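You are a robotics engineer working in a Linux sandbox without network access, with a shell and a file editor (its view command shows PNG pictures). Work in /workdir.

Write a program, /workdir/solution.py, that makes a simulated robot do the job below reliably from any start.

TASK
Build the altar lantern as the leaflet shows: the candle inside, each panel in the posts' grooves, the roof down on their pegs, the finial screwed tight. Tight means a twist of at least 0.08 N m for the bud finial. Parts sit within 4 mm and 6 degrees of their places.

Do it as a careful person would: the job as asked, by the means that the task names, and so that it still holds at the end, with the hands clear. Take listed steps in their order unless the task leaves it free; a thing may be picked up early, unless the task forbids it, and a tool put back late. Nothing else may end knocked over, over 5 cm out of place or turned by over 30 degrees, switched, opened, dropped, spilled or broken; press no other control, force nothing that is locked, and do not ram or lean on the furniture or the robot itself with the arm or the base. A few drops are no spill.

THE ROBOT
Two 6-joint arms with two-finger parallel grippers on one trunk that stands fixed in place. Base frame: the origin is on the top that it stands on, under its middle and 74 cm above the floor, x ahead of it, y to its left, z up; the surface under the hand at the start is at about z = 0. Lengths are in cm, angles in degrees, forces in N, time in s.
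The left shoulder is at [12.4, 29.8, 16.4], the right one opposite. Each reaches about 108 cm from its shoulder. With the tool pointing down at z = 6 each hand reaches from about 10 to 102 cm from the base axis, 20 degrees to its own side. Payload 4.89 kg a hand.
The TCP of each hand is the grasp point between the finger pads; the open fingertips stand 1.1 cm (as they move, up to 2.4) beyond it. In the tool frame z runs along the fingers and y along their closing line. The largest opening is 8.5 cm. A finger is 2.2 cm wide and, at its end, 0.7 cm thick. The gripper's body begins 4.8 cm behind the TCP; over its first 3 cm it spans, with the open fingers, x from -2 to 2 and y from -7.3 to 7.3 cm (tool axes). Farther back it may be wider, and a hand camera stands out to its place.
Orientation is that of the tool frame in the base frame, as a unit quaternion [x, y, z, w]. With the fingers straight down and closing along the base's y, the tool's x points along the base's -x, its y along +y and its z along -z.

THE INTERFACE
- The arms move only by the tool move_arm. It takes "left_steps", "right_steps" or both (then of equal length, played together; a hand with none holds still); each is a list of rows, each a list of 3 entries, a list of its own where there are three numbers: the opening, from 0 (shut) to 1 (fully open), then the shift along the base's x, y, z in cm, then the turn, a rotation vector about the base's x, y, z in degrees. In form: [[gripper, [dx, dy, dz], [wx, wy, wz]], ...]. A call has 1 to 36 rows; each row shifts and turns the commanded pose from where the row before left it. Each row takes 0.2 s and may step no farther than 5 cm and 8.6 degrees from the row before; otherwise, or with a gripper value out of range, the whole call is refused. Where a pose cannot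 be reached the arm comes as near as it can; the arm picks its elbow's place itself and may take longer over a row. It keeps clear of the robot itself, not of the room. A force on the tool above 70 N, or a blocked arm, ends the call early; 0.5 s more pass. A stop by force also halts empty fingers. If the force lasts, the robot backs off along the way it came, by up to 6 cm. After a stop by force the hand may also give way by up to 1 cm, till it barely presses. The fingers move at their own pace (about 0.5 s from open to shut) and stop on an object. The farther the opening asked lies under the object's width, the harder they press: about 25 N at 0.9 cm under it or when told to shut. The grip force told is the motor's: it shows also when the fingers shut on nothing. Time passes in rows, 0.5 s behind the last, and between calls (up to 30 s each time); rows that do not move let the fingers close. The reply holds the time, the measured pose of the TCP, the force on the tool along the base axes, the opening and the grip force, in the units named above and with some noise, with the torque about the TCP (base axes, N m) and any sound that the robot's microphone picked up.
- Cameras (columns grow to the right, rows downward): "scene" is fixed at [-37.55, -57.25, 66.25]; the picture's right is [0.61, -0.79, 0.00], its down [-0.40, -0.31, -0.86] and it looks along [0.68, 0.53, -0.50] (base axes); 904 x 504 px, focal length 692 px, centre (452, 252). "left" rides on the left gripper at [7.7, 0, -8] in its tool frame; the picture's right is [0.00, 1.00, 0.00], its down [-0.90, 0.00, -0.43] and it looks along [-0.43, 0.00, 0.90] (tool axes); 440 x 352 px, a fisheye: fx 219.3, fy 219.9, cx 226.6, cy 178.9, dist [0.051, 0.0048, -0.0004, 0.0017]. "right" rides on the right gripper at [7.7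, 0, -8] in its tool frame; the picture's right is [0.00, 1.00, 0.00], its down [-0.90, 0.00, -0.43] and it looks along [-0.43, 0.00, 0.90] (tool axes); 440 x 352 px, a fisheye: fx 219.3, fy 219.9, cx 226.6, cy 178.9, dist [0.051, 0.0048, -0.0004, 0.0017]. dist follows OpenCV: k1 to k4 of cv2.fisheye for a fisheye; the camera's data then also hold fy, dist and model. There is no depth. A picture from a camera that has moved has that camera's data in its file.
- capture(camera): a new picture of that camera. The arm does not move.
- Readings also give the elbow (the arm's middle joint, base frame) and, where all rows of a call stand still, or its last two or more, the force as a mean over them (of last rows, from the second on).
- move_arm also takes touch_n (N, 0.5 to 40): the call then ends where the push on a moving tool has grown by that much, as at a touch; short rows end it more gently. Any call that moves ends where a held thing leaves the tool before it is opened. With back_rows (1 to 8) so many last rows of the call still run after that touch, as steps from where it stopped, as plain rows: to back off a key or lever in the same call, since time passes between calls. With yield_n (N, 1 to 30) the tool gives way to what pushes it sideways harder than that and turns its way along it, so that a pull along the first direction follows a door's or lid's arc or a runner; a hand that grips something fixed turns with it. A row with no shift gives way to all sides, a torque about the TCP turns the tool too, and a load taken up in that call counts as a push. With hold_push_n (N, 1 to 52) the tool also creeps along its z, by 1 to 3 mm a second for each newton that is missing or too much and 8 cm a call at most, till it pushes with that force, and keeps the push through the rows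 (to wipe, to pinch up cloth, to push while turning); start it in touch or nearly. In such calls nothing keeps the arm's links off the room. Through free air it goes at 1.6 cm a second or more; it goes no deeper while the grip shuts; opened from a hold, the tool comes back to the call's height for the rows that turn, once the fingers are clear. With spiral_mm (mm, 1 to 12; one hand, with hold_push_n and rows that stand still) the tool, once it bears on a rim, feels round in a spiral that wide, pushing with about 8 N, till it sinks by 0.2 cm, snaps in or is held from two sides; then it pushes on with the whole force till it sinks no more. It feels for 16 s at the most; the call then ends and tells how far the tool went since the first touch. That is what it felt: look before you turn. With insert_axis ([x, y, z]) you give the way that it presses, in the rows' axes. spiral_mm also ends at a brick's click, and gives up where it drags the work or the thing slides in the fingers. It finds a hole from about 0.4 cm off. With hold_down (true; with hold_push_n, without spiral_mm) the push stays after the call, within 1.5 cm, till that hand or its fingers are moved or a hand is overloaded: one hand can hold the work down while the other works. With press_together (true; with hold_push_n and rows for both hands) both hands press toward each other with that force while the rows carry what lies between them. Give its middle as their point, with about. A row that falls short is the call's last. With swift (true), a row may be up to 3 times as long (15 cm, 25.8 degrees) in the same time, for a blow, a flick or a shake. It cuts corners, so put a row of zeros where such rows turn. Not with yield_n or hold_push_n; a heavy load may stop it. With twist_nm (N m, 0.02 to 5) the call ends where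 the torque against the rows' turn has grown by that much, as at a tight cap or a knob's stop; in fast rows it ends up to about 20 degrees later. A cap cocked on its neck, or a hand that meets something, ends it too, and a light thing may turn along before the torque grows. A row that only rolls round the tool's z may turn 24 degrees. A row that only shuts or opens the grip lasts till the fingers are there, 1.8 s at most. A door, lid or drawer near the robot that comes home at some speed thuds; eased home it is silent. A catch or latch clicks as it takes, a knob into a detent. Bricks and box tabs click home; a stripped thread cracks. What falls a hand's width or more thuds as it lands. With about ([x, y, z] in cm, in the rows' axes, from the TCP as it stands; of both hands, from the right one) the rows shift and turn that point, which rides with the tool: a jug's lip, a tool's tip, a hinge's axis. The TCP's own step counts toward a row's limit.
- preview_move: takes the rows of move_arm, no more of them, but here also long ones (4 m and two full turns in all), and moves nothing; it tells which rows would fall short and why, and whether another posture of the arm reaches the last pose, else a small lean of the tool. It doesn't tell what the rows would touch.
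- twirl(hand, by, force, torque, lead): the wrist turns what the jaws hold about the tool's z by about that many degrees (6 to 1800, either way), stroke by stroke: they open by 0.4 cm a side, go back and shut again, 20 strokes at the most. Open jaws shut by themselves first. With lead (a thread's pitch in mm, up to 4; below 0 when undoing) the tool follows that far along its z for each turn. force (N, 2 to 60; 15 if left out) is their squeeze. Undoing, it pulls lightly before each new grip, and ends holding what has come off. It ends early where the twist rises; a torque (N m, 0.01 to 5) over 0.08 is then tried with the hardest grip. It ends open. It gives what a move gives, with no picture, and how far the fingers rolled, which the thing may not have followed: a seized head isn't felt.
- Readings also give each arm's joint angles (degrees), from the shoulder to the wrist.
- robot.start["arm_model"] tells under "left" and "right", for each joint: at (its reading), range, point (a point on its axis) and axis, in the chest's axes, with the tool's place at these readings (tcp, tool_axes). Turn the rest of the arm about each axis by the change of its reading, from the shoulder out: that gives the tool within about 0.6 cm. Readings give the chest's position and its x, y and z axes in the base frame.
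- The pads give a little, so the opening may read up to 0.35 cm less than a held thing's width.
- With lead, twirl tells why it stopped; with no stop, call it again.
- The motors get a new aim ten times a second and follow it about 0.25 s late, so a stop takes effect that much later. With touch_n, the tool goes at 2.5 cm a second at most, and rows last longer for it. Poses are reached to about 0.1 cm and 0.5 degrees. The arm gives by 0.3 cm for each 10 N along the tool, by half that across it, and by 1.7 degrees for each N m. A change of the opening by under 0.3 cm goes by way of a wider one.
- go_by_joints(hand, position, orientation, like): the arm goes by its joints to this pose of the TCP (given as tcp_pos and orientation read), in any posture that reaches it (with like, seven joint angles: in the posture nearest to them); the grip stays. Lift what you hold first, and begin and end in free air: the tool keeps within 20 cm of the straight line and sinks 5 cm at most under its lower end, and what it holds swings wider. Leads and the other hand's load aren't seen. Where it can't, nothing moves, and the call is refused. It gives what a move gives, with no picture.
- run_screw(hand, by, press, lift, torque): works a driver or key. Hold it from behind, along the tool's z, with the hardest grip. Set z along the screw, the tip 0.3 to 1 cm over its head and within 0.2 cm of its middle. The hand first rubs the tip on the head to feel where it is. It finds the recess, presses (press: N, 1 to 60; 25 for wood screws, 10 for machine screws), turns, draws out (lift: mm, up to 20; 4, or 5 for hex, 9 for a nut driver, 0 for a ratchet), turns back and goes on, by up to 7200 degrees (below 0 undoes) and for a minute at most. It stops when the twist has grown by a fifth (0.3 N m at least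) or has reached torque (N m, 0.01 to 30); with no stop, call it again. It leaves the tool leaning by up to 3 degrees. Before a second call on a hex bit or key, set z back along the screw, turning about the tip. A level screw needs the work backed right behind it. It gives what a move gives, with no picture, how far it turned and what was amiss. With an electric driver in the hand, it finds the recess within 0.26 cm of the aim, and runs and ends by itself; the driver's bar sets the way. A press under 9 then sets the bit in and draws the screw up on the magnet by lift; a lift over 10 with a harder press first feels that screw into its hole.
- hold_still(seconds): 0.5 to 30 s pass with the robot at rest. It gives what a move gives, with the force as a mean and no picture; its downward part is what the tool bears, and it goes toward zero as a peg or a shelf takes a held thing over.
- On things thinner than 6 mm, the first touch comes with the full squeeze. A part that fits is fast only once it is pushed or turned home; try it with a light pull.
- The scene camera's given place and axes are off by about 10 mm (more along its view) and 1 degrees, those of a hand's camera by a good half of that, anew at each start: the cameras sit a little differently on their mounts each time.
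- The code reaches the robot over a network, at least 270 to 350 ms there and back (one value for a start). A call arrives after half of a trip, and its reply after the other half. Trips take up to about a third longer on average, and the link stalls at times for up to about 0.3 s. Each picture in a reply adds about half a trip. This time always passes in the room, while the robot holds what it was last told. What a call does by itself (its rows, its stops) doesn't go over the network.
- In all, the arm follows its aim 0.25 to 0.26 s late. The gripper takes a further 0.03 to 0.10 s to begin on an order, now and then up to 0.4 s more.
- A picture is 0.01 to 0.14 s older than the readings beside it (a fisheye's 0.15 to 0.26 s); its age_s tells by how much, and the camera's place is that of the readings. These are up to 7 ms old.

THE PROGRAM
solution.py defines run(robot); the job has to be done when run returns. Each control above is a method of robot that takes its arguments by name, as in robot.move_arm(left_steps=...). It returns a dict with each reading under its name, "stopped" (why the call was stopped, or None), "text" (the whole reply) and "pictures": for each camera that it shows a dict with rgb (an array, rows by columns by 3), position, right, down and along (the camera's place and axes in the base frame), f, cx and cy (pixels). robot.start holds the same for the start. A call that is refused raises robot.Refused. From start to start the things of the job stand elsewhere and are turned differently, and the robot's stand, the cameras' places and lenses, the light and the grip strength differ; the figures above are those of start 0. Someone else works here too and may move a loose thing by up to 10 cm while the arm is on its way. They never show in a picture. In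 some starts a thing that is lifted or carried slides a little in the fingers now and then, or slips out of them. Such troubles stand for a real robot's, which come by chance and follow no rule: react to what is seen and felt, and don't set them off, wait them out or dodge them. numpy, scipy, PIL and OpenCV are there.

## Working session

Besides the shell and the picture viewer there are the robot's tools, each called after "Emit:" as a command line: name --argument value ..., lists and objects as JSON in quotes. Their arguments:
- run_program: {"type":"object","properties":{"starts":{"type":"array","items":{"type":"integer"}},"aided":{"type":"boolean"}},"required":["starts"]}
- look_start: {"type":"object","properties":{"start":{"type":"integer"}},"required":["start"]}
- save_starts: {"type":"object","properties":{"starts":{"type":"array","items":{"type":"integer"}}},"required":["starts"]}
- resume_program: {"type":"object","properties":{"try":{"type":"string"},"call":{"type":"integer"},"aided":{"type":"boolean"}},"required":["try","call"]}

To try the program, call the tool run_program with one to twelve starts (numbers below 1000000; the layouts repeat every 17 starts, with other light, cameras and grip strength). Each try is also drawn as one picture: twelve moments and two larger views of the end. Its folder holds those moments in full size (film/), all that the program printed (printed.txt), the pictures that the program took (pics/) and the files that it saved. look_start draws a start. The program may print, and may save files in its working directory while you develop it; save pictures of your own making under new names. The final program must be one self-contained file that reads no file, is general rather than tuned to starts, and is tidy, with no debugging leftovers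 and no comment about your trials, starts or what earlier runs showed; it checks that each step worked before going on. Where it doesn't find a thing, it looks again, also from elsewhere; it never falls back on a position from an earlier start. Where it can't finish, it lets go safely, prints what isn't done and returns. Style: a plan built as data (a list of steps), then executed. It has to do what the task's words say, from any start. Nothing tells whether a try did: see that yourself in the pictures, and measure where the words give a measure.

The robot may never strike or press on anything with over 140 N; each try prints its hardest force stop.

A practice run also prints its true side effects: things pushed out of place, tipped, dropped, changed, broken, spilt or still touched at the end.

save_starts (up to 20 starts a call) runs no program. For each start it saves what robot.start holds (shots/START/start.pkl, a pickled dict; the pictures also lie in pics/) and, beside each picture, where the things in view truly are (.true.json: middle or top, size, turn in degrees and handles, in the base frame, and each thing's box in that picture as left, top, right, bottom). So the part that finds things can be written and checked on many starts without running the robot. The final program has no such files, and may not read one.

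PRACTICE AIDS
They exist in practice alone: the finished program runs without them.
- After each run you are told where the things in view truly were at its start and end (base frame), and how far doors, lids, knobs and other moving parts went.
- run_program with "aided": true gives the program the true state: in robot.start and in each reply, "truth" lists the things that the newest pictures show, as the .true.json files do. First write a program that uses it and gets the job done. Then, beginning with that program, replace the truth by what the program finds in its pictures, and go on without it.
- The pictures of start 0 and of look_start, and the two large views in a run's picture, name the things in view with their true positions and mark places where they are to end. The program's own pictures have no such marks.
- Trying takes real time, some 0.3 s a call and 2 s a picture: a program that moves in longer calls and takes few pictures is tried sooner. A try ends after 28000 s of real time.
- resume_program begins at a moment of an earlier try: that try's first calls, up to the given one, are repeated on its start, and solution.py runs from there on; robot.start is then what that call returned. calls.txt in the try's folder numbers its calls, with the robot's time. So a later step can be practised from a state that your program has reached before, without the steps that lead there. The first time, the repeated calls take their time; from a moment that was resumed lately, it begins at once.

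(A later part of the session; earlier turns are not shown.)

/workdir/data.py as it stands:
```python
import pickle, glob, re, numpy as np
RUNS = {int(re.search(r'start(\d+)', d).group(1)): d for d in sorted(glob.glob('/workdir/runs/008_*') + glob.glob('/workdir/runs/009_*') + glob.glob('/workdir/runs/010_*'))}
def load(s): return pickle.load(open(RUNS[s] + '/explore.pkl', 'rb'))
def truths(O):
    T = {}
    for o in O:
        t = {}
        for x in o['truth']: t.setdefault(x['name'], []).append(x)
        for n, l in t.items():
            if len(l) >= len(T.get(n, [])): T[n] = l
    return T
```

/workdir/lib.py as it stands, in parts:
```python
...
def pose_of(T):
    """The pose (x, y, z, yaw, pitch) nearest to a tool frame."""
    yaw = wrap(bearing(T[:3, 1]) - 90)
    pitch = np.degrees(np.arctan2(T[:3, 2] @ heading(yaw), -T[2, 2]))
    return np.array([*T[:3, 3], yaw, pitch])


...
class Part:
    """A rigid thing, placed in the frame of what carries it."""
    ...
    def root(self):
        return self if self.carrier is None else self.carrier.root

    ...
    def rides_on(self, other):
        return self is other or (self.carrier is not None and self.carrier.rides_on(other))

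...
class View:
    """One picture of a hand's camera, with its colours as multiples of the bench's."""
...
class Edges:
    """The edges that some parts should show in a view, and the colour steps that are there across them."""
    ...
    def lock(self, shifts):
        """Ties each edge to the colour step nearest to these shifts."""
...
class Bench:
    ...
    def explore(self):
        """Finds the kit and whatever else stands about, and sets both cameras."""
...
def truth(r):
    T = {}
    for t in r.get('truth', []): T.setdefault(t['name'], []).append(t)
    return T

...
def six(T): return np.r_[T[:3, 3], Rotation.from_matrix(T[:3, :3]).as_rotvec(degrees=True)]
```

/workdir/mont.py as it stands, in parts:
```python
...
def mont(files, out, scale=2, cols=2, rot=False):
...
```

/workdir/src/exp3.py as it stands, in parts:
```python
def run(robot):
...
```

```bash
cd /workdir; sed -n '/STEP candle/,$p' runs/018_start5/log.txt | cut -c1-230 | head -110
```

```text
STEP candle cpu 62
grasps candle [('l', 270, 0, 30, 3.0), ('l', 300, 0, 30, 3.0), ('l', 270, 0, 60, 3.0)] 296
approach left (270, 0, 30) room 3.8 2.8
   preview every row is in reach
   [232] l 29r  pose=[  5.64 -22.41   9.97 -90.    -0.41] miss=[ 0.2  -1.23 -0.69] F=[-0.3 -0.3  0.4] w=6.03 g=0.1  
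   look #30
sight candle 0.72 55 [-0.03  0.01  0.    0.    0.    0.  ]
   [233] l 2r  pose=[  5.56 -22.3    9.98 -90.     0.32] miss=[-0.32 -0.69 -0.38] F=[ 0.1 -0.1  0. ] w=6.03 g=0.0  
   [237] l 13r {'touch_n': 6} pose=[  5.51 -22.27   3.63 -90.     0.32] miss=[-0.82 -0.39 -0.08] F=[-0.2  0.3  0.3] w=6.03 g=0.1  
   [238] l 2r  pose=[  5.63 -22.28   3.64 -90.     0.41] miss=[-0.19 -0.43  0.02] F=[-0.1  0.1 -0.9] w=6.03 g=0.0  
   [239] l 2r  pose=[  5.62 -22.29   3.63 -90.    -0.41] miss=[-0.02 -0.55 -0.08] F=[ 0.2 -0.4  0. ] w=6.03 g=0.2  
   [241] l 2r  pose=[  5.55 -22.28   3.63 -90.    -0.41] miss=[-0.51 -0.53 -0.08] F=[0.2 0.2 0.4] w=6.03 g=0.0  
   [242] l 2r  pose=[  5.56 -22.27   3.63 -90.     0.41] miss=[-0.7  -0.44 -0.08] F=[-0.4  0.9  0.9] w=6.03 g=0.1  
   [243] l 2r  pose=[  5.55 -22.26   3.63 -90.     0.32] miss=[-1.02 -0.29 -0.08] F=[ 0.   0.6 -0.3] w=6.03 g=0.1  
   [245] l 2r  pose=[  5.55 -22.26   3.65 -90.     0.41] miss=[-1.02 -0.29  0.12] F=[ 0.  -0.9 -0.3] w=3.82 g=20.6  
   [247] l 7r  pose=[  5.6  -22.28   6.61 -90.     0.41] miss=[-0.52 -0.49 -0.28] F=[-0.5 -0.1  0.2] w=3.82 g=20.6  
travel left [ 23.     8.7    8.93 -59.25   0.  ] room 2.8
   [251] l 16r  pose=[ 22.9    8.68   8.98 -59.23  -0.14] miss=[-1.03 -0.16  0.5 ] F=[-0.2  0.1 -1.7] w=3.82 g=20.7  
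   look #31
held candle 0.38 36 foot [-0.   -0.02 -0.03] turn [ 0.28 -0.    0.  ]
sight base 0.97 234 [ 0.03 -0.03  0.    0.    0.   -0.  ]
   [254] l 3r  pose=[ 22.94   8.61   7.86 -59.18   0.31] miss=[-1.33 -0.75 -0.35] F=[ 0.6 -0.8  0.8] w=3.82 g=20.7  
   [255] l 2r  pose=[ 23.08   8.66   7.88 -59.18  -0.33] miss=[-0.54 -0.68 -0.15] F=[ 0.  -0.3 -0.9] w=3.82 g=19.8  
   [256] l 2r  pose=[ 23.07   8.68   7.85 -59.18   0.31] miss=[-0.26 -0.55 -0.45] F=[ 0.6  0.5 -1.4] w=3.82 g=20.6  
   [257] l 2r  pose=[ 23.07   8.67   7.85 -59.18   0.31] miss=[ 0.04 -0.59 -0.45] F=[ 0.6 -0.4 -0.3] w=3.82 g=20.7  
   [258] l 2r  pose=[ 22.96   8.67   7.87 -59.18  -0.27] miss=[-0.76 -0.59 -0.25] F=[ 0.8  0.5 -0.7] w=3.82 g=19.9  
   [260] l 2r  pose=[ 23.03   8.65   7.88 -59.18  -0.27] miss=[-0.54 -0.8  -0.15] F=[ 0.7  1.3 -0.5] w=3.82 g=20.3  
   [262] l 10r {'touch_n': 4} pose=[ 23.02   8.65   6.85 -59.18  -0.17] miss=[-0.64 -0.8   0.55] F=[-0.1 -0.2  3. ] w=3.82 g=20.5  
ENTRY candle 0 False foot mm [ 0.   -0.03  0.2 ]
   [264] l 2r {'touch_n': 5} pose=[ 23.02   8.65   6.85 -59.18  -0.21] miss=[-0.64 -0.8   4.75] F=[0.1 0.2 0.2] w=3.82 g=20.5 stopped in row 2 (left hand): the force on the tool changed by as much as was asked; the commanded pose 
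HOME candle 0 foot mm [-0.02 -0.13  0.2 ]
   [265] l 2r  pose=[ 23.02   8.65   6.85 -59.18  -0.21] miss=[-0.64 -0.8   0.  ] F=[0.1 0.2 0.4] w=6.09 g=0.1  
   [268] l 8r  pose=[ 23.02   8.63  13.38 -59.18  -0.11] miss=[-0.64 -1.    0.91] F=[ 0.   0.7 -0.6] w=6.09 g=0.1  
   look #32
sight base 0.97 403 [-0.02 -0.01  0.    0.    0.   -0.03]
INSPECT candle 0.88 44 [-0.   -0.02  0.02  0.01  0.1   0.  ]
STEP post 1 cpu 66
grasps post 1 [('r', 0, 0, 0, 3.0), ('r', 10, 0, 0, 3.0), ('l', 0, 0, 0, 0.6)] 11
travel left [ 17.07  13.97  52.   -42.05   0.  ] room 3.3
   [273] l 12r  pose=[ 17.04  13.84  52.12 -42.09   0.17] miss=[-0.33 -1.25  1.2 ] F=[-0.7 -0.9  0.7] w=6.09 g=0.0  
   [277] l 15r  pose=[ -15.79   21.14   52.   -109.79    0.25] miss=[ 0.36 -0.71  0.  ] F=[ 0.4 -0.7 -0.2] w=6.09 g=0.0  
approach right (0, 0, 0) room 2.9 2.8
   preview every row is in reach
   [283] r 25r  pose=[23.5  25.96 17.77 -0.11 -0.  ] miss=[ 0.06 -0.08 -0.18] F=[-0.4  0.1 -0.2] w=3.38 g=0.2  
   look #33
sight post rack 0.87 732 [ 0.    0.    0.    0.    0.   -0.01]
   [288] r 12r {'touch_n': 6} pose=[23.48 25.97 12.13  0.    0.11] miss=[-0.16  0.04  1.18] F=[-0.9  0.1 -0.2] w=3.38 g=0.1  
   [289] r 2r  pose=[23.48 25.96 12.14  0.   -0.  ] miss=[-0.16 -0.06  1.28] F=[-0.5  0.   1. ] w=1.99 g=17.8  
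   [291] r 7r  pose=[23.4  25.94 15.11  0.    0.11] miss=[-0.96 -0.26  0.98] F=[-0.5 -1.   0.1] w=1.99 g=18.0  
travel right [29.62  8.75 16.33  0.71  0.  ] room 2.8
   [295] r 14r  pose=[29.46  8.71 16.43  0.92 -0.  ] miss=[-1.63 -0.39  1.  ] F=[ 0.5  0.9 -0.2] w=1.99 g=18.7  
   look #34
held post 0.77 142 foot [-0.07  0.02  0.04] turn [-0.02 -0.29  2.37]
sight base 0.98 341 [0.01 0.04 0.   0.   0.   0.03]
   [298] r 3r  pose=[29.57  8.81 15.38  2.75  0.35] miss=[-0.85  0.14  0.83] F=[ 0.3  0.1 -0.4] w=1.99 g=17.9  
   [299] r 2r  pose=[29.62  8.72 15.38  3.32 -0.45] miss=[-0.74 -0.31  0.83] F=[ 0.8 -0.4 -0.6] w=1.99 g=18.0  
   [300] r 2r  pose=[29.62  8.72 15.38  3.32 -0.45] miss=[-1.02 -0.36  0.83] F=[ 0.  0. -1.] w=1.99 g=18.4  
   [301] r 2r  pose=[29.62  8.72 15.38  3.32 -0.45] miss=[-1.31 -0.4   0.83] F=[-0.1  0.3 -0.9] w=1.99 g=18.3  
   [302] r 2r  pose=[29.7   8.8  15.35  3.32 -0.45] miss=[-0.79  0.35  0.53] F=[ 0.1  0.3 -0.2] w=1.99 g=18.6  
   [304] r 2r  pose=[29.7   8.81 15.35  3.32 -0.45] miss=[-0.51  0.96  0.53] F=[0.1 0.7 0.3] w=1.99 g=17.9  
   [306] r 13r {'touch_n': 4} pose=[29.68  8.72 14.7   3.32 -0.45] miss=[-0.71  0.06  9.03] F=[-0.1 -0.2 -0.3] w=1.99 g=18.1 stopped in row 8 (right hand): the force on the tool changed by as much as was asked; the commanded pose 
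ENTRY post 1 0 True foot mm [ 0.19 -0.07 18.34]
   [308] r 6r {'hold_push_n': 7} pose=[29.71  8.75 14.68  3.44 -0.45] miss=[-0.41  0.36 -0.2 ] F=[ 0.5 -0.1  6.1] w=1.99 g=18.4  
PUSHED post 1 0 foot mm [ 0.5   0.21 18.14]
   [310] r 4r  pose=[29.66  8.71 16.03  3.32 -0.45] miss=[-0.91 -0.04 -3.36] F=[-0.7 -0.8 -1. ] w=1.99 g=18.5  
   look #35
held post 0.72 122 foot [ 0.11 -0.    0.01] turn [0.   0.62 0.26]
sight base 0.98 341 [-0.01 -0.    0.    0.    0.    0.01]
   [312] r 2r  pose=[29.66  8.72 15.4   3.32  0.35] miss=[-0.48 -0.16 -3.17] F=[ 0.4 -0.8 -1. ] w=1.99 g=18.3  
   [313] r 2r  pose=[29.65  8.72 15.39  3.32  0.35] miss=[-0.13 -0.37 -3.27] F=[-0.1 -0.4  0.2] w=1.99 g=17.9  
   [314] r 2r  pose=[29.57  8.78 15.4   3.32  0.35] miss=[-0.56  0.02 -3.17] F=[-0.7  0.2 -0.6] w=1.99 g=18.5  
   [315] r 2r  pose=[29.58  8.78 15.4   3.32  0.35] miss=[-0.64  0.24 -3.17] F=[-0.8 -0.1 -0.8] w=1.99 g=18.0  
   [318] r 13r {'touch_n': 4} pose=[29.57  8.77 14.7   3.32  0.35] miss=[-0.74  0.14  4.83] F=[ 0.  -0.2  0.6] w=1.99 g=18.4 stopped in row 9 (right hand): the force on the tool changed by as much as was asked; the commanded pose 
ENTRY post 1 1 True foot mm [-0.25  0.22 18.2 ]
   [320] r 6r {'hold_push_n': 7} pose=[29.59  8.79 14.68  3.44  0.35] miss=[-0.54  0.34 -0.2 ] F=[-0.6 -0.4  6. ] w=1.99 g=18.6  
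PUSHED post 1 1 foot mm [-0.04  0.41 18.  ]
   [322] r 4r  pose=[29.59  8.8  16.02  3.32  0.35] miss=[-0.54  0.44 -3.6 ] F=[-0.2 -0.2 -0.1] w=1.99 g=18.7  
   look #36
held post 0.72 122 foot [-0.02 -0.    0.01] turn [ 0.03 -0.04  0.1 ]
sight base 0.99 342 [-0.    0.02  0.    0.    0.   -0.02]
   [324] r 2r  pose=[29.6   8.81 15.49  3.32  0.35] miss=[-0.93  0.24 -2.57] F=[0.  0.6 0.2] w=1.99 g=18.0  
   [325] r 2r  pose=[29.68  8.87 15.46  3.32  0.35] miss=[-0.43  0.62 -2.87] F=[-0.3 -0.4  0. ] w=1.99 g=18.4  
   [326] r 2r  pose=[29.61  8.82 15.44  3.32  0.35] miss=[-0.87  0.32 -3.07] F=[0.1 0.1 0.3] w=1.99 g=18.1  
   [329] r 13r {'touch_n': 4} pose=[29.6   8.79 14.7   3.32  0.35] miss=[-0.97  0.02  4.53] F=[0.5 0.1 0.3] w=1.99 g=18.5 stopped in row 9 (right hand): the force on the tool changed by as much as was asked; the commanded pose now
ENTRY post 1 2 True foot mm [ 0.25  0.22 18.12]
   [331] r 6r {'hold_push_n': 7} pose=[29.62  8.8  14.68  3.44  0.34] miss=[-0.77  0.12 -0.2 ] F=[-0.2 -0.5  7. ] w=1.99 g=18.7  
PUSHED post 1 2 foot mm [ 0.45  0.08 17.92]
   [332] r 4r  pose=[29.6   8.79 16.11  3.32  0.35] miss=[-0.97  0.02 -2.78] F=[ 0.  -0.4 -0.8] w=1.99 g=18.4  
   look #37
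held post 0.72 122 foot [ 0.02 -0.    0.01] turn [ 0.01  0.13 -0.11]
sight base 0.99 344 [-0.01 -0.02  0.    0.    0.    0.02]
   [334] r 2r  pose=[29.61  8.67 15.44  3.32  0.35] miss=[-0.41 -0.4  -2.39] F=[-0.4  0.6  0.9] w=1.99 g=18.2  
   [336] r 2r  pose=[29.57  8.74 15.43  3.32  0.35] miss=[-0.15  0.24 -2.49] F=[-0.3 -0.3  0.1] w=1.99 g=18.6  
   [337] r 2r  pose=[29.48  8.68 15.43  3.32  0.35] miss=[-0.67  0.07 -2.49] F=[ 0.6 -0.8 -1.3] w=1.99 g=18.0  
   [339] r 13r {'touch_n': 4} pose=[29.46  8.64 14.85  3.32  0.35] miss=[-0.87 -0.33  6.71] F=[ 0.6 -0.4 -0.1] w=1.99 g=18.3 stopped in row 7 (right hand): the force on the tool changed by as much as was asked; the commanded pose 
ENTRY post 1 3 True foot mm [-1.29 -1.05 19.49]
   [341] r 6r {'hold_push_n': 7} pose=[29.48  8.67 14.85  3.32  0.34] miss=[-0.67 -0.03  0.  ] F=[-1.  -0.1  6.6] w=1.99 g=18.8  
PUSHED post 1 3 foot mm [-1.08 -1.   19.49]
   [343] r 4r  pose=[29.49  8.68 16.07  3.32  0.35] miss=[-0.57  0.07 -3.31] F=[-0.5 -0.1 -0.1] w=1.99 g=18.3  
   look #38
held post 0.72 122 foot [ 0.02 -0.    0.02] turn [ 0.01  0.16 -0.01]
sight base 0.99 343 [ 0.03  0.02  0.    0.    0.   -0.  ]
   [345] r 2r  pose=[29.55  8.88 15.48  3.32  0.35] miss=[-0.1   0.5  -2.69] F=[-0.4  0.4 -1.1] w=1.99 g=18.6  
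   [346] r 2r  pose=[29.55  8.87 15.47  3.32  0.35] miss=[-0.15  0.68 -2.79] F=[-0.3  0.4  0. ] w=1.99 g=18.9  
   [348] r 13r {'touch_n': 4} pose=[29.57  8.76 14.84  3.32  0.35] miss=[ 0.05 -0.42  5.91] F=[-0.8  0.6  0. ] w=1.99 g=18.4 stopped in row 8 (right hand): the force on the tool changed by as much as was asked; the commanded pose 
ENTRY post 1 4 True foot mm [-0.64 -0.08 19.21]
   [350] r 6r {'hold_push_n': 7} pose=[29.6   8.78 14.83  3.32  0.34] miss=[ 0.35 -0.22 -0.1 ] F=[-0.4 -0.9  6.6] w=1.99 g=17.6  
PUSHED post 1 4 foot mm [-0.33 -0.14 19.11]
   [352] r 4r  pose=[29.54  8.85 16.03  3.32  0.35] miss=[-0.25  0.48 -3.89] F=[ 0.3  0.1 -0.4] w=1.99 g=18.5  
   look #39
```

```bash
cd /workdir; cat ovl.py | head -60; cat mont.py; sed -n '/STEP post 1/,$p' runs/018_start6/log.txt | grep -v '^   \[' | cut -c1-200 | head -70
```

```text
from lib import *
from mont import mont
from data import *
t_ = np.radians(25.5)
NOM = np.eye(4); NOM[:3,0]=[0,1,0]; NOM[:3,1]=[-np.cos(t_),0,-np.sin(t_)]; NOM[:3,2]=[-np.sin(t_),0,np.cos(t_)]; NOM[:3,3]=[7.7,0.02,-8.02]
def mkview(o, mounts):
    v = View(o['pic'], mounts[o['side']]); v.tag = o['tag']; v.side = o['side']; v.raw = o['pic']['rgb']
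    v.tool = v.given @ np.linalg.inv(NOM); v.width = o['reply'][o['side'] + '_width']
    v.blinds = [Part('hand', v.tool, solids=finger_solids(v.width))]
    if 'other' in o:
        class R: start = dict(o['other'], **o['reply']); start['arm_model'] = {'left': {'point': [[6, 42, 0]]}, 'right': {'point': [[6, -42, 0]]}}
        v.armlist = [Arm(R, k) for k in ('left', 'right')]
        v.arms = np.vstack([MAST] + [np.hstack(a.shape(a.pose, 8, a.load)[:2])[0][:-(8 if a.side == v.side else 1)] for a in v.armlist] + [a.spheres()[-17:] for a in v.armlist if a.side != v.side])
    return v
def newmounts(): return {s: Part('mount', np.eye(4), solids=[]) for s in ('left', 'right')}
def six(T): return np.r_[T[:3, 3], Rotation.from_matrix(T[:3, :3]).as_rotvec(degrees=True)]
def xyw(T): return np.r_[T[:2, 3], bearing(T[:3, 0])]
def truthparts(T):
    P = {}
    for k, n in (('base', 'lantern base'), ('candle', 'battery candle'), ('roof', 'lantern roof'), ('finial', 'bud finial')):
        if n in T: t = T[n][0]; P[k] = Part(k, upright(*t['centre'][:2], 0, t['yaw']))
    scene = list(P.values())
    for k, n, slots in (('post', 'lantern post', [(i * 2.3, j * 4.5, 0.5) for i in (-1, 1) for j in (-1, 0, 1)]), ('panel', 'pierced panel', [(0, -7.5 + 3 * j, 0.4) for j in range(6)])):
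        C = np.array([t['centre'] for t in T[n]]); c = C.mean(0); yaw = np.mean([t['yaw'] for t in T[n]])
        S = apply(upright(0, 0, 0, yaw), slots); m = cdist(C - c, S * [1, 1, 0]).argmin(1); D = C - c
        yaw += np.degrees(np.sum(S[m, 0] * D[:, 1] - S[m, 1] * D[:, 0]) / np.sum(S[m, :2] ** 2))
        r = P[k + ' rack'] = Part(k + ' rack', upright(c[0], c[1], 0, yaw)); scene += [r] + [Part(k, frame(s), r) for s in slots]
    return P, scene
def group(root, scene): return [p for p in scene if p.rides_on(root)]
def show(view, parts, scene, scale=5, box=560, gain=1.3):
    im = cv2.resize(np.clip((view.raw[:, :, ::-1] / 255.) ** 0.8 * 255 * gain, 0, 255).astype(np.uint8), None, fx=scale, fy=scale, interpolation=cv2.INTER_CUBIC)
    e = Edges(view, parts, scene, 5)
    if not len(e.weight): return cv2.resize(im, (box, box))
    e.lock(np.zeros(len(e.weight))); S = lambda u: tuple(np.round(((u + 0.5) * scale - 0.5) * 4).astype(int))
    h = np.ptp(e.pixels, axis=0).max() / 2 * 1.15 * scale; rad = int(max(4, 5 * 2 * h / box))
    for u, n, f, t in zip(e.pixels, e.normals, e.found, e.trust / e.weight):
        cv2.circle(im, S(u), rad, (255, 255, 0) if t > 0.3 and abs(f) < 1.2 else (0, 0, 255), -1, cv2.LINE_AA, 2)
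        if t > 0.3: cv2.line(im, S(u), S(u + n * f), (255, 255, 255), 1, cv2.LINE_AA, 2)
    c = (e.pixels.min(0) + e.pixels.max(0)) / 2 * scale
    M = np.array([[box / 2 / h, 0, box / 2 - c[0] * box / 2 / h], [0, box / 2 / h, box / 2 - c[1] * box / 2 / h]])
    return cv2.warpAffine(cv2.GaussianBlur(im, (0, 0), max(0.3, 0.4 * 2 * h / box)), M, (box, box))
FLAT = lambda s, a: (s, s, 0, 0, 0, a)
O3 = (0, 0, 0)
def calibrate(V, P, scene, mounts, kinds=('base',)):
    E = []; b = P['base']
    for v in V:
        e = Edges(v, [b], scene, 24); pl = Play((b, (0.8, 0.8, 0.6, 0, 0, 2.5), O3)); pl.hunt(e); pl.set(pl.now * 0); E.append(e)
    pl = Play(*[(m, (0.6, 0.6, 0.8, 0.6, 0.6, 0.6), O3) for m in mounts.values()], *[(P[k], FLAT(1, 3), O3) for k in kinds])
    pl.solve(E, (20, 8, 3, 1.5))
    return refine(V, [p for k in kinds for p in group(P[k], scene)], scene, pl)
def reading(o):
    k = o['side']; R = np.eye(4); R[:3, :3] = Rotation.from_quat(o['reply'][k + '_orientation']).as_matrix(); R[:3, 3] = o['reply'][k + '_tcp_pos']; return R
def debias(V, O, raw=False):
    m = np.median([turn_between(v.tool, reading(o)) for v, o in zip(V, O)], 0)
    for v, o in zip(V, O):
        v.tool[:3, 3] = reading(o)[:3, 3]; v.tool[:3, :3] = frame(turn=m)[:3, :3] @ v.tool[:3, :3]
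        v.given = v.tool @ NOM
    return m, ''
def dataset(s):
    import pickle
import sys, cv2, numpy as np
def mont(files, out, scale=2, cols=2, rot=False):
    ims=[]
    for f in files:
        im=cv2.imread(f) if isinstance(f,str) else f
        if rot: im=im[::-1,::-1]
        im=cv2.resize(im,None,fx=scale,fy=scale,interpolation=cv2.INTER_CUBIC)
        if isinstance(f,str): cv2.putText(im,f.split('/')[-1],(5,18),0,0.6,(0,255,255),1)
        ims.append(im)
    h=max(i.shape[0] for i in ims); w=max(i.shape[1] for i in ims)
    rows=(len(ims)+cols-1)//cols
    M=np.zeros((rows*h,cols*w,3),np.uint8)
    for k,im in enumerate(ims):
        M[(k//cols)*h:(k//cols)*h+im.shape[0],(k%cols)*w:(k%cols)*w+im.shape[1]]=im
    cv2.imwrite(out,M)
if __name__=='__main__':
    mont(sys.argv[4:],sys.argv[1],float(sys.argv[2]),int(sys.argv[3]))
STEP post 1 cpu 75
grasps post 1 [('l', 0, 0, 0, 3.0), ('l', 10, 0, 0, 3.0), ('l', -10, 0, 0, 3.0)] 16
approach left (0, 0, 0) room 3.9 2.8
   preview every row is in reach
   look #39
sight post rack 0.90 770 [ 0.05  0.02  0.    0.    0.   -0.11]
travel left [26.49 -6.58 16.2   3.25  0.  ] room 2.8
   look #40
held post 0.70 122 foot [-0.1  -0.01  0.03] turn [ 0.01 -0.4  -3.41]
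sight base 0.99 358 [ 0.06  0.03  0.    0.    0.   -0.03]
ENTRY post 1 0 True foot mm [ 0.12 -0.8  19.84]
PUSHED post 1 0 foot mm [ 0.42 -1.   19.74]
   look #41
held post 0.70 123 foot [0.06 0.01 0.01] turn [-0.04  0.38  6.56]
sight base 0.99 355 [-0.01  0.01  0.    0.    0.    0.04]
ENTRY post 1 1 True foot mm [ 0.6  -0.19 18.1 ]
PUSHED post 1 1 foot mm [ 0.85 -0.14 17.9 ]
   look #42
held post 0.72 123 foot [-0.03 -0.01  0.03] turn [ 0.02 -0.04 -6.21]
sight base 0.98 355 [-0.01  0.    0.    0.    0.   -0.  ]
ENTRY post 1 2 True foot mm [ 1.23  0.21 17.7 ]
PUSHED post 1 2 foot mm [ 1.53 -0.19 17.5 ]
   look #43
held post 0.70 124 foot [-0.    0.01 -0.02] turn [-0.01  0.07  6.35]
sight base 0.99 355 [ 0.01 -0.    0.    0.    0.    0.01]
ENTRY post 1 3 True foot mm [-0.83 -0.97 19.45]
PUSHED post 1 3 foot mm [-0.56 -1.2  19.35]
   look #44
held post 0.68 123 foot [ 0.05  0.   -0.02] turn [-0.06  0.27 -6.3 ]
sight base 0.98 357 [-0.02 -0.01  0.    0.    0.   -0.02]
ENTRY post 1 4 True foot mm [-1.66  1.66 19.67]
PUSHED post 1 4 foot mm [-1.17  1.39 19.57]
   look #45
held post 0.74 124 foot [0.05 0.02 0.02] turn [0.   0.29 5.8 ]
sight base 0.99 355 [ 0.02  0.    0.    0.    0.   -0.02]
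ENTRY post 1 5 True foot mm [ 0.72 -1.46 19.47]
PUSHED post 1 5 foot mm [ 0.79 -1.77 19.37]
   look #46
held post 0.68 123 foot [-0.04 -0.01  0.  ] turn [-0.07 -0.17 -6.16]
sight base 0.99 356 [ 0.01  0.01  0.    0.    0.   -0.  ]
ENTRY post 1 6 True foot mm [ 0.55  0.46 18.16]
PUSHED post 1 6 foot mm [ 0.78  0.63 17.86]
   look #47
held post 0.73 124 foot [-0.01 -0.03  0.01] turn [ 0.15 -0.03  6.57]
sight base 0.99 358 [-0.   -0.    0.    0.    0.    0.02]
ENTRY post 1 7 True foot mm [-0.07 -2.5  19.11]
PUSHED post 1 7 foot mm [ 0.09 -2.82 19.11]
   look #48
held post 0.74 148 foot [ 0.03 -0.01  0.01] turn [-0.04  0.17 -5.64]
sight base 0.98 359 [-0.02  0.    0.    0.    0.   -0.01]
ENTRY post 1 8 True foot mm [-1.97 -0.4  19.03]
PUSHED post 1 8 foot mm [-1.67 -0.47 18.93]
   look #49
held post 0.76 123 foot [ 0.    0.02 -0.01] turn [0.03 0.07 5.87]
sight base 1.00 353 [ 0.01 -0.    0.    0.    0.   -0.01]
ENTRY post 1 9 True foot mm [ 1.54 -0.4  17.55]
PUSHED post 1 9 foot mm [ 1.91 -0.52 17.35]
CRASH Traceback (most recent call last):
  File "solution.py", line 1283, in run
    log('STEP', step.name, 'cpu %.0f' % (time.process_time() - t0)); b.mount(step)
                                                                     ~~~~~~~^^^^^^
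  File "solution.py", line 1233, in mount
    self.insert(step, part, grasp)
    ~~~~~~~~~~~^^^^^^^^^^^^^^^^^^^
  File "solution.py", line 1197, in insert
    raise Trouble('it does not go into its place')
<run_path>.Trouble: it does not go into its place
```

```bash
cd /workdir; cat > rv.py <<'EOF'
"""Viewer for explore.pkl of dev runs."""
from lib import *
import lib
from mont import mont
import pickle, glob
def load(run):
    return pickle.load(open(glob.glob(f'/workdir/runs/{run}*/explore.pkl')[0] if not run.startswith('/') else run, 'rb'))
class Shot:
    def __init__(s, o):
        s.o = o; s.hand = Part('hand', o['tool'], solids=[]); s.mount = Part('mount', o['mount'], solids=[])
        s.parts = [Part(k, l.copy()) for k, l, c in o['parts']]
        for p, (k, l, c) in zip(s.parts, o['parts']): p.carrier = None if c is None else s.hand if c == 'hand' else s.parts[c]
        s.things = {p.kind: p for p in s.parts[:6]}
        s.view = View(o['pic'], o['tool'], s.mount, o['width'], o['arms']); s.view.raw = o['pic']['rgb']
        s.scene = [p for p in s.parts if p.root.kind not in o['missing']]
        s.held = next((p for p in s.parts if p.carrier is s.hand), None)
        s.truth = {}
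        for t in o['truth'] or []: s.truth.setdefault(t['name'], []).append(t)
    def group(s, r): return [p for p in s.parts if p.rides_on(r)]
def show(view, parts, scene, scale=5, box=560, gain=1.3, dots=True, grow=1.15):
    im = cv2.resize(np.clip((view.raw[:, :, ::-1] / 255.) ** 0.8 * 255 * gain, 0, 255).astype(np.uint8), None, fx=scale, fy=scale, interpolation=cv2.INTER_CUBIC)
    e = Edges(view, parts, scene, 5)
    if not len(e.weight): return cv2.resize(im, (box, box))
    e.lock(np.zeros(len(e.weight))); S = lambda u: tuple(np.round(((u + 0.5) * scale - 0.5) * 4).astype(int))
    h = np.ptp(e.pixels, axis=0).max() / 2 * grow * scale; rad = int(max(4, 5 * 2 * h / box))
    for u, n, f, t in zip(e.pixels, e.normals, e.found, e.trust / e.weight) if dots else []:
        cv2.circle(im, S(u), rad, (255, 255, 0) if t > 0.3 and abs(f) < 1.2 else (0, 0, 255), -1, cv2.LINE_AA, 2)
        if t > 0.3: cv2.line(im, S(u), S(u + n * f), (255, 255, 255), 1, cv2.LINE_AA, 2)
    c = (e.pixels.min(0) + e.pixels.max(0)) / 2 * scale
    M = np.array([[box / 2 / h, 0, box / 2 - c[0] * box / 2 / h], [0, box / 2 / h, box / 2 - c[1] * box / 2 / h]])
    return cv2.warpAffine(cv2.GaussianBlur(im, (0, 0), max(0.3, 0.4 * 2 * h / box)), M, (box, box))
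def raw(view, gain=1.3): return np.clip((view.raw[:, :, ::-1] / 255.) ** 0.8 * 255 * gain, 0, 255).astype(np.uint8)
def save(ims, cols=3, name='view/a.png', scale=1): mont(ims, name, scale, cols)
EOF
cat > t.py <<'EOF'
from rv import *
O=load('018_start6'); ims=[]
for i in (40,41):
    s=Shot(O[i]); print(s.truth['lantern post'], pose_of(s.hand.pose), six(s.held.pose))
    ims+=[show(s.view,[s.held],s.scene,box=700,dots=False),show(s.view,[s.held],s.scene,box=700)]
save(ims,2)
EOF
OMP_NUM_THREADS=1 python3 t.py | cut -c1-1800
```

```text
[{'name': 'lantern post', 'centre': [18.7, 23.8, 7.0], 'size': [2.0, 2.0, 13.0], 'yaw': -7.0, 'tilt': 0, 'foot_top_z': [0.5, 13.5]}, {'name': 'lantern post', 'centre': [23.3, 23.2, 7.0], 'size': [2.0, 2.0, 13.0], 'yaw': -7.0, 'tilt': 0, 'foot_top_z': [0.5, 13.5]}, {'name': 'lantern post', 'centre': [18.2, 19.3, 7.0], 'size': [2.0, 2.0, 13.0], 'yaw': -7.0, 'tilt': 0, 'foot_top_z': [0.5, 13.5]}, {'name': 'lantern post', 'centre': [22.8, 18.8, 7.0], 'size': [2.0, 2.0, 13.0], 'yaw': -7.0, 'tilt': 0, 'foot_top_z': [0.5, 13.5]}, {'name': 'lantern post', 'centre': [26.4, -6.7, 11.2], 'size': [2.0, 2.0, 13.0], 'yaw': 3.0, 'tilt': 0, 'foot_top_z': [4.7, 17.7]}, {'name': 'lantern post', 'centre': [22.3, 14.3, 7.0], 'size': [2.0, 2.0, 13.0], 'yaw': -7.0, 'tilt': 0, 'foot_top_z': [0.5, 13.5]}] [26.49 -6.68 16.19  3.35  0.01] [26.44 -6.73  4.69 -0.22 -0.02  3.35]
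[{'name': 'lantern post', 'centre': [18.7, 23.8, 7.0], 'size': [2.0, 2.0, 13.0], 'yaw': -7.0, 'tilt': 0, 'foot_top_z': [0.5, 13.5]}, {'name': 'lantern post', 'centre': [23.3, 23.2, 7.0], 'size': [2.0, 2.0, 13.0], 'yaw': -7.0, 'tilt': 0, 'foot_top_z': [0.5, 13.5]}, {'name': 'lantern post', 'centre': [18.2, 19.3, 7.0], 'size': [2.0, 2.0, 13.0], 'yaw': -7.0, 'tilt': 0, 'foot_top_z': [0.5, 13.5]}, {'name': 'lantern post', 'centre': [22.8, 18.8, 7.0], 'size': [2.0, 2.0, 13.0], 'yaw': -7.0, 'tilt': 0, 'foot_top_z': [0.5, 13.5]}, {'name': 'lantern post', 'centre': [26.4, -6.7, 11.0], 'size': [2.0, 2.0, 13.0], 'yaw': 0.0, 'tilt': 1, 'foot_top_z': [4.5, 17.5]}, {'name': 'lantern post', 'centre': [22.3, 14.3, 7.0], 'size': [2.0, 2.0, 13.0], 'yaw': -7.0, 'tilt': 0, 'foot_top_z': [0.5, 13.5]}] [26.52 -6.69 15.96 -0.01 -0.43] [26.48 -6.69  4.43  0.03  0.03  3.4 ]
```

View /workdir/view/a.png

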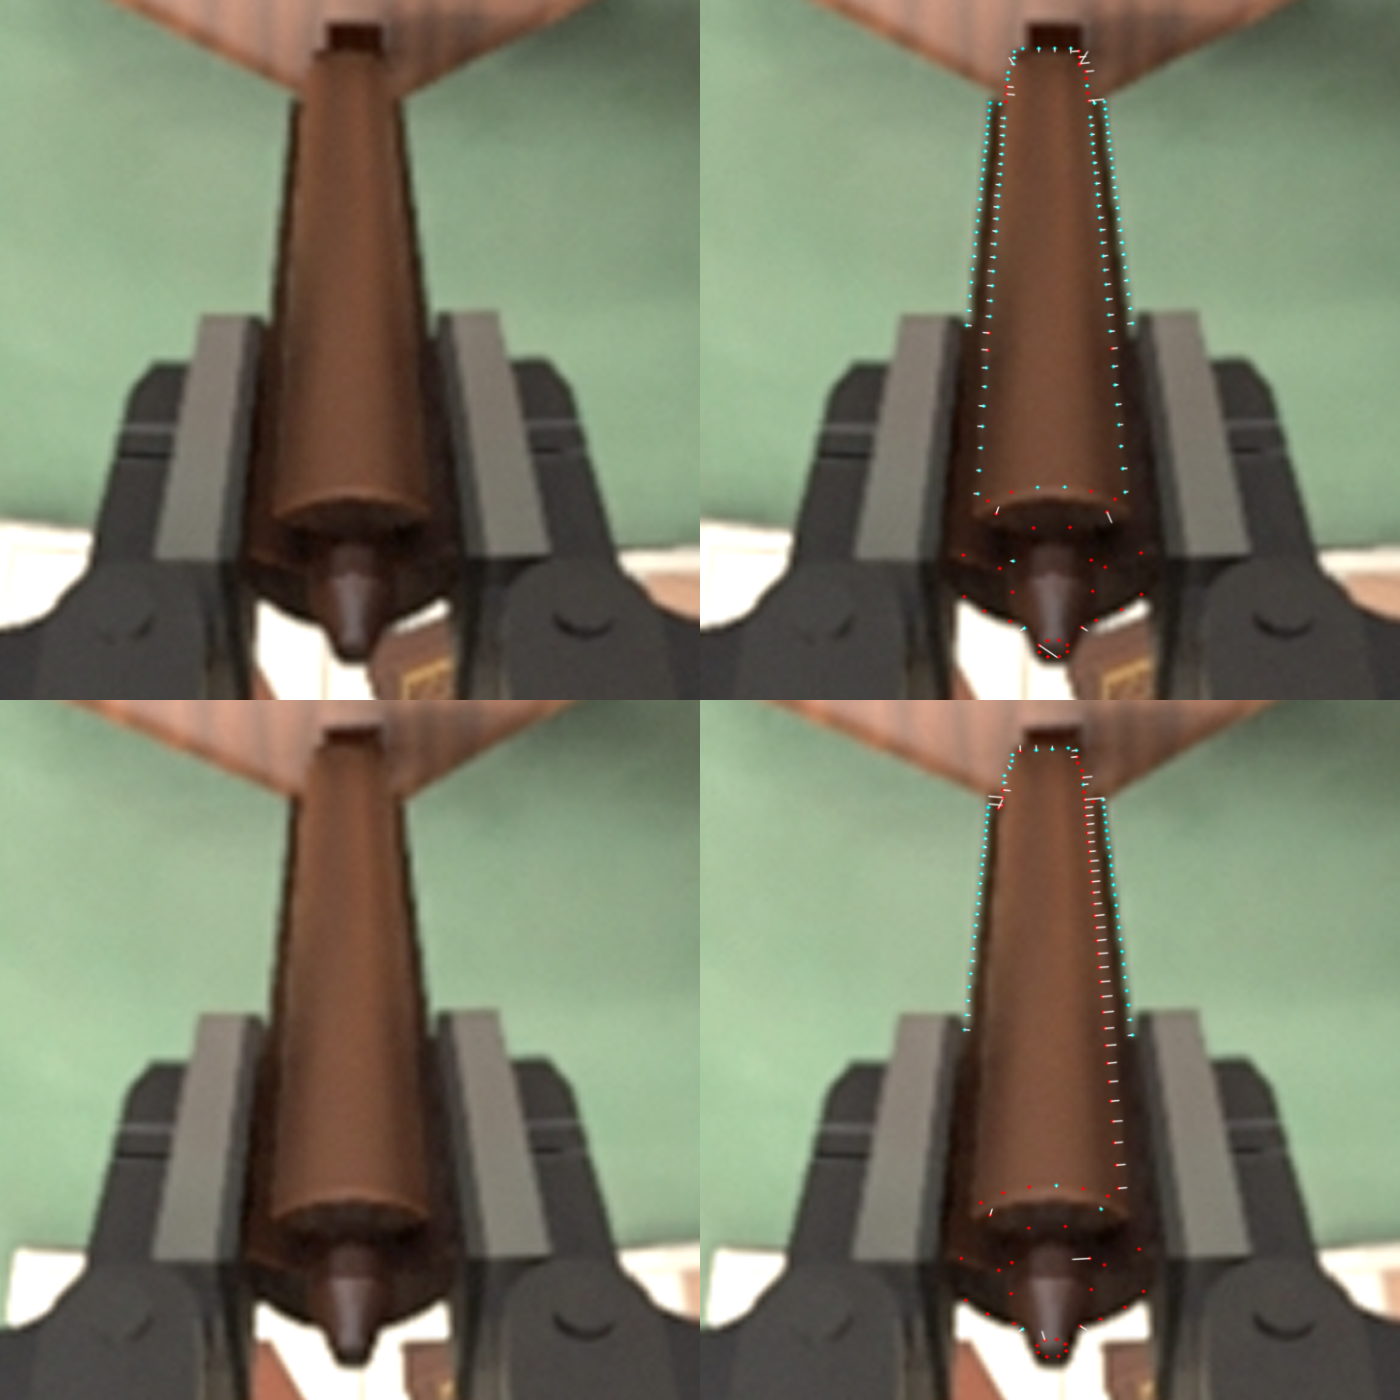

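```bash
cd /workdir; ls -la --time-style=full-iso runs/018_start6 runs/018_start0 | head -30; ls -la --time-style=full-iso runs/018_start6/pics | awk '{print $7,$9}' | grep png | sed -n '1,4p;20,22p;40,60p'; ls runs/018_start2 2>&1; tail -3 runs/018_start6/calls.txt; cat > t.py <<'EOF'
from rv import *
ims=[]
for r,i in (('018_start0',30),('018_start4',30),('018_start5',31)):
    O=load(r); i=[k for k,o in enumerate(O) if o['width']<7][0 if i==30 else 1]
    s=Shot(O[i]); c=s.things['candle']
    ims+=[show(s.view,[c],s.scene,box=600,dots=False,grow=1.5),show(s.view,[c],s.scene,box=600,grow=1.5)]
save(ims[::2]+ims[1::2],3)
EOF
OMP_NUM_THREADS=1 python3 t.py
```

```text
runs/018_start0:
total 24916
drwxr-xr-x  4 agent agent     4096 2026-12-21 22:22:06.297162201 +0000 .
drwxr-xr-x 46 agent agent     4096 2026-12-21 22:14:48.153141234 +0000 ..
-rw-r--r--  1 agent agent     3204 1970-01-01 00:00:00.000000000 +0000 calls.txt
-rw-r--r--  1 agent agent 23864573 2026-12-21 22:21:45.389161200 +0000 explore.pkl
drwxr-xr-x  2 agent agent     4096 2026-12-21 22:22:06.093162191 +0000 film
-rw-r--r--  1 agent agent  1544455 1970-01-01 00:00:00.000000000 +0000 film.png
-rw-r--r--  1 agent agent    11771 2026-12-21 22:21:45.337161198 +0000 log.txt
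drwxr-xr-x  2 agent agent     4096 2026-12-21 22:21:44.419181914 +0000 pics
-rw-r--r--  1 agent agent        0 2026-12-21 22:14:44.631246407 +0000 printed.txt
-rw-r--r--  1 agent agent    64201 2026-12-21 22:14:43.360340655 +0000 solution.py

runs/018_start6:
total 24928
drwxr-xr-x  4 agent agent     4096 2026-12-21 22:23:31.897166297 +0000 .
drwxr-xr-x 46 agent agent     4096 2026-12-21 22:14:48.153141234 +0000 ..
-rw-r--r--  1 agent agent     4575 1970-01-01 00:00:00.000000000 +0000 calls.txt
-rw-r--r--  1 agent agent 23859113 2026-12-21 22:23:04.573164990 +0000 explore.pkl
drwxr-xr-x  2 agent agent     4096 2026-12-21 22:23:31.821166294 +0000 film
-rw-r--r--  1 agent agent  1543211 1970-01-01 00:00:00.000000000 +0000 film.png
-rw-r--r--  1 agent agent    25191 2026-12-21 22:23:04.477164985 +0000 log.txt
drwxr-xr-x  2 agent agent     4096 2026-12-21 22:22:52.624793619 +0000 pics
-rw-r--r--  1 agent agent        0 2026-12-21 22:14:27.921140265 +0000 printed.txt
-rw-r--r--  1 agent agent    64201 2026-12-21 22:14:26.724941167 +0000 solution.py
00:00:00.000000000 000_left.png
00:00:00.000000000 000_right.png
00:00:00.000000000 000_scene.png
00:00:00.000000000 004_right.png
00:00:00.000000000 062_right.png
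00:00:00.000000000 065_right.png
00:00:00.000000000 069_right.png
00:00:00.000000000 139_left.png
00:00:00.000000000 147_left.png
00:00:00.000000000 155_left.png
00:00:00.000000000 159_left.png
00:00:00.000000000 172_left.png
00:00:00.000000000 178_left.png
00:00:00.000000000 186_left.png
00:00:00.000000000 192_left.png
00:00:00.000000000 199_left.png
00:00:00.000000000 210_left.png
00:00:00.000000000 221_left.png
00:00:00.000000000 228_left.png
00:00:00.000000000 239_left.png
00:00:00.000000000 249_left.png
ls: cannot access 'runs/018_start2': No such file or directory
219 437.2 s move_arm
220 439.2 s move_arm
221 440.8 s move_arm
```

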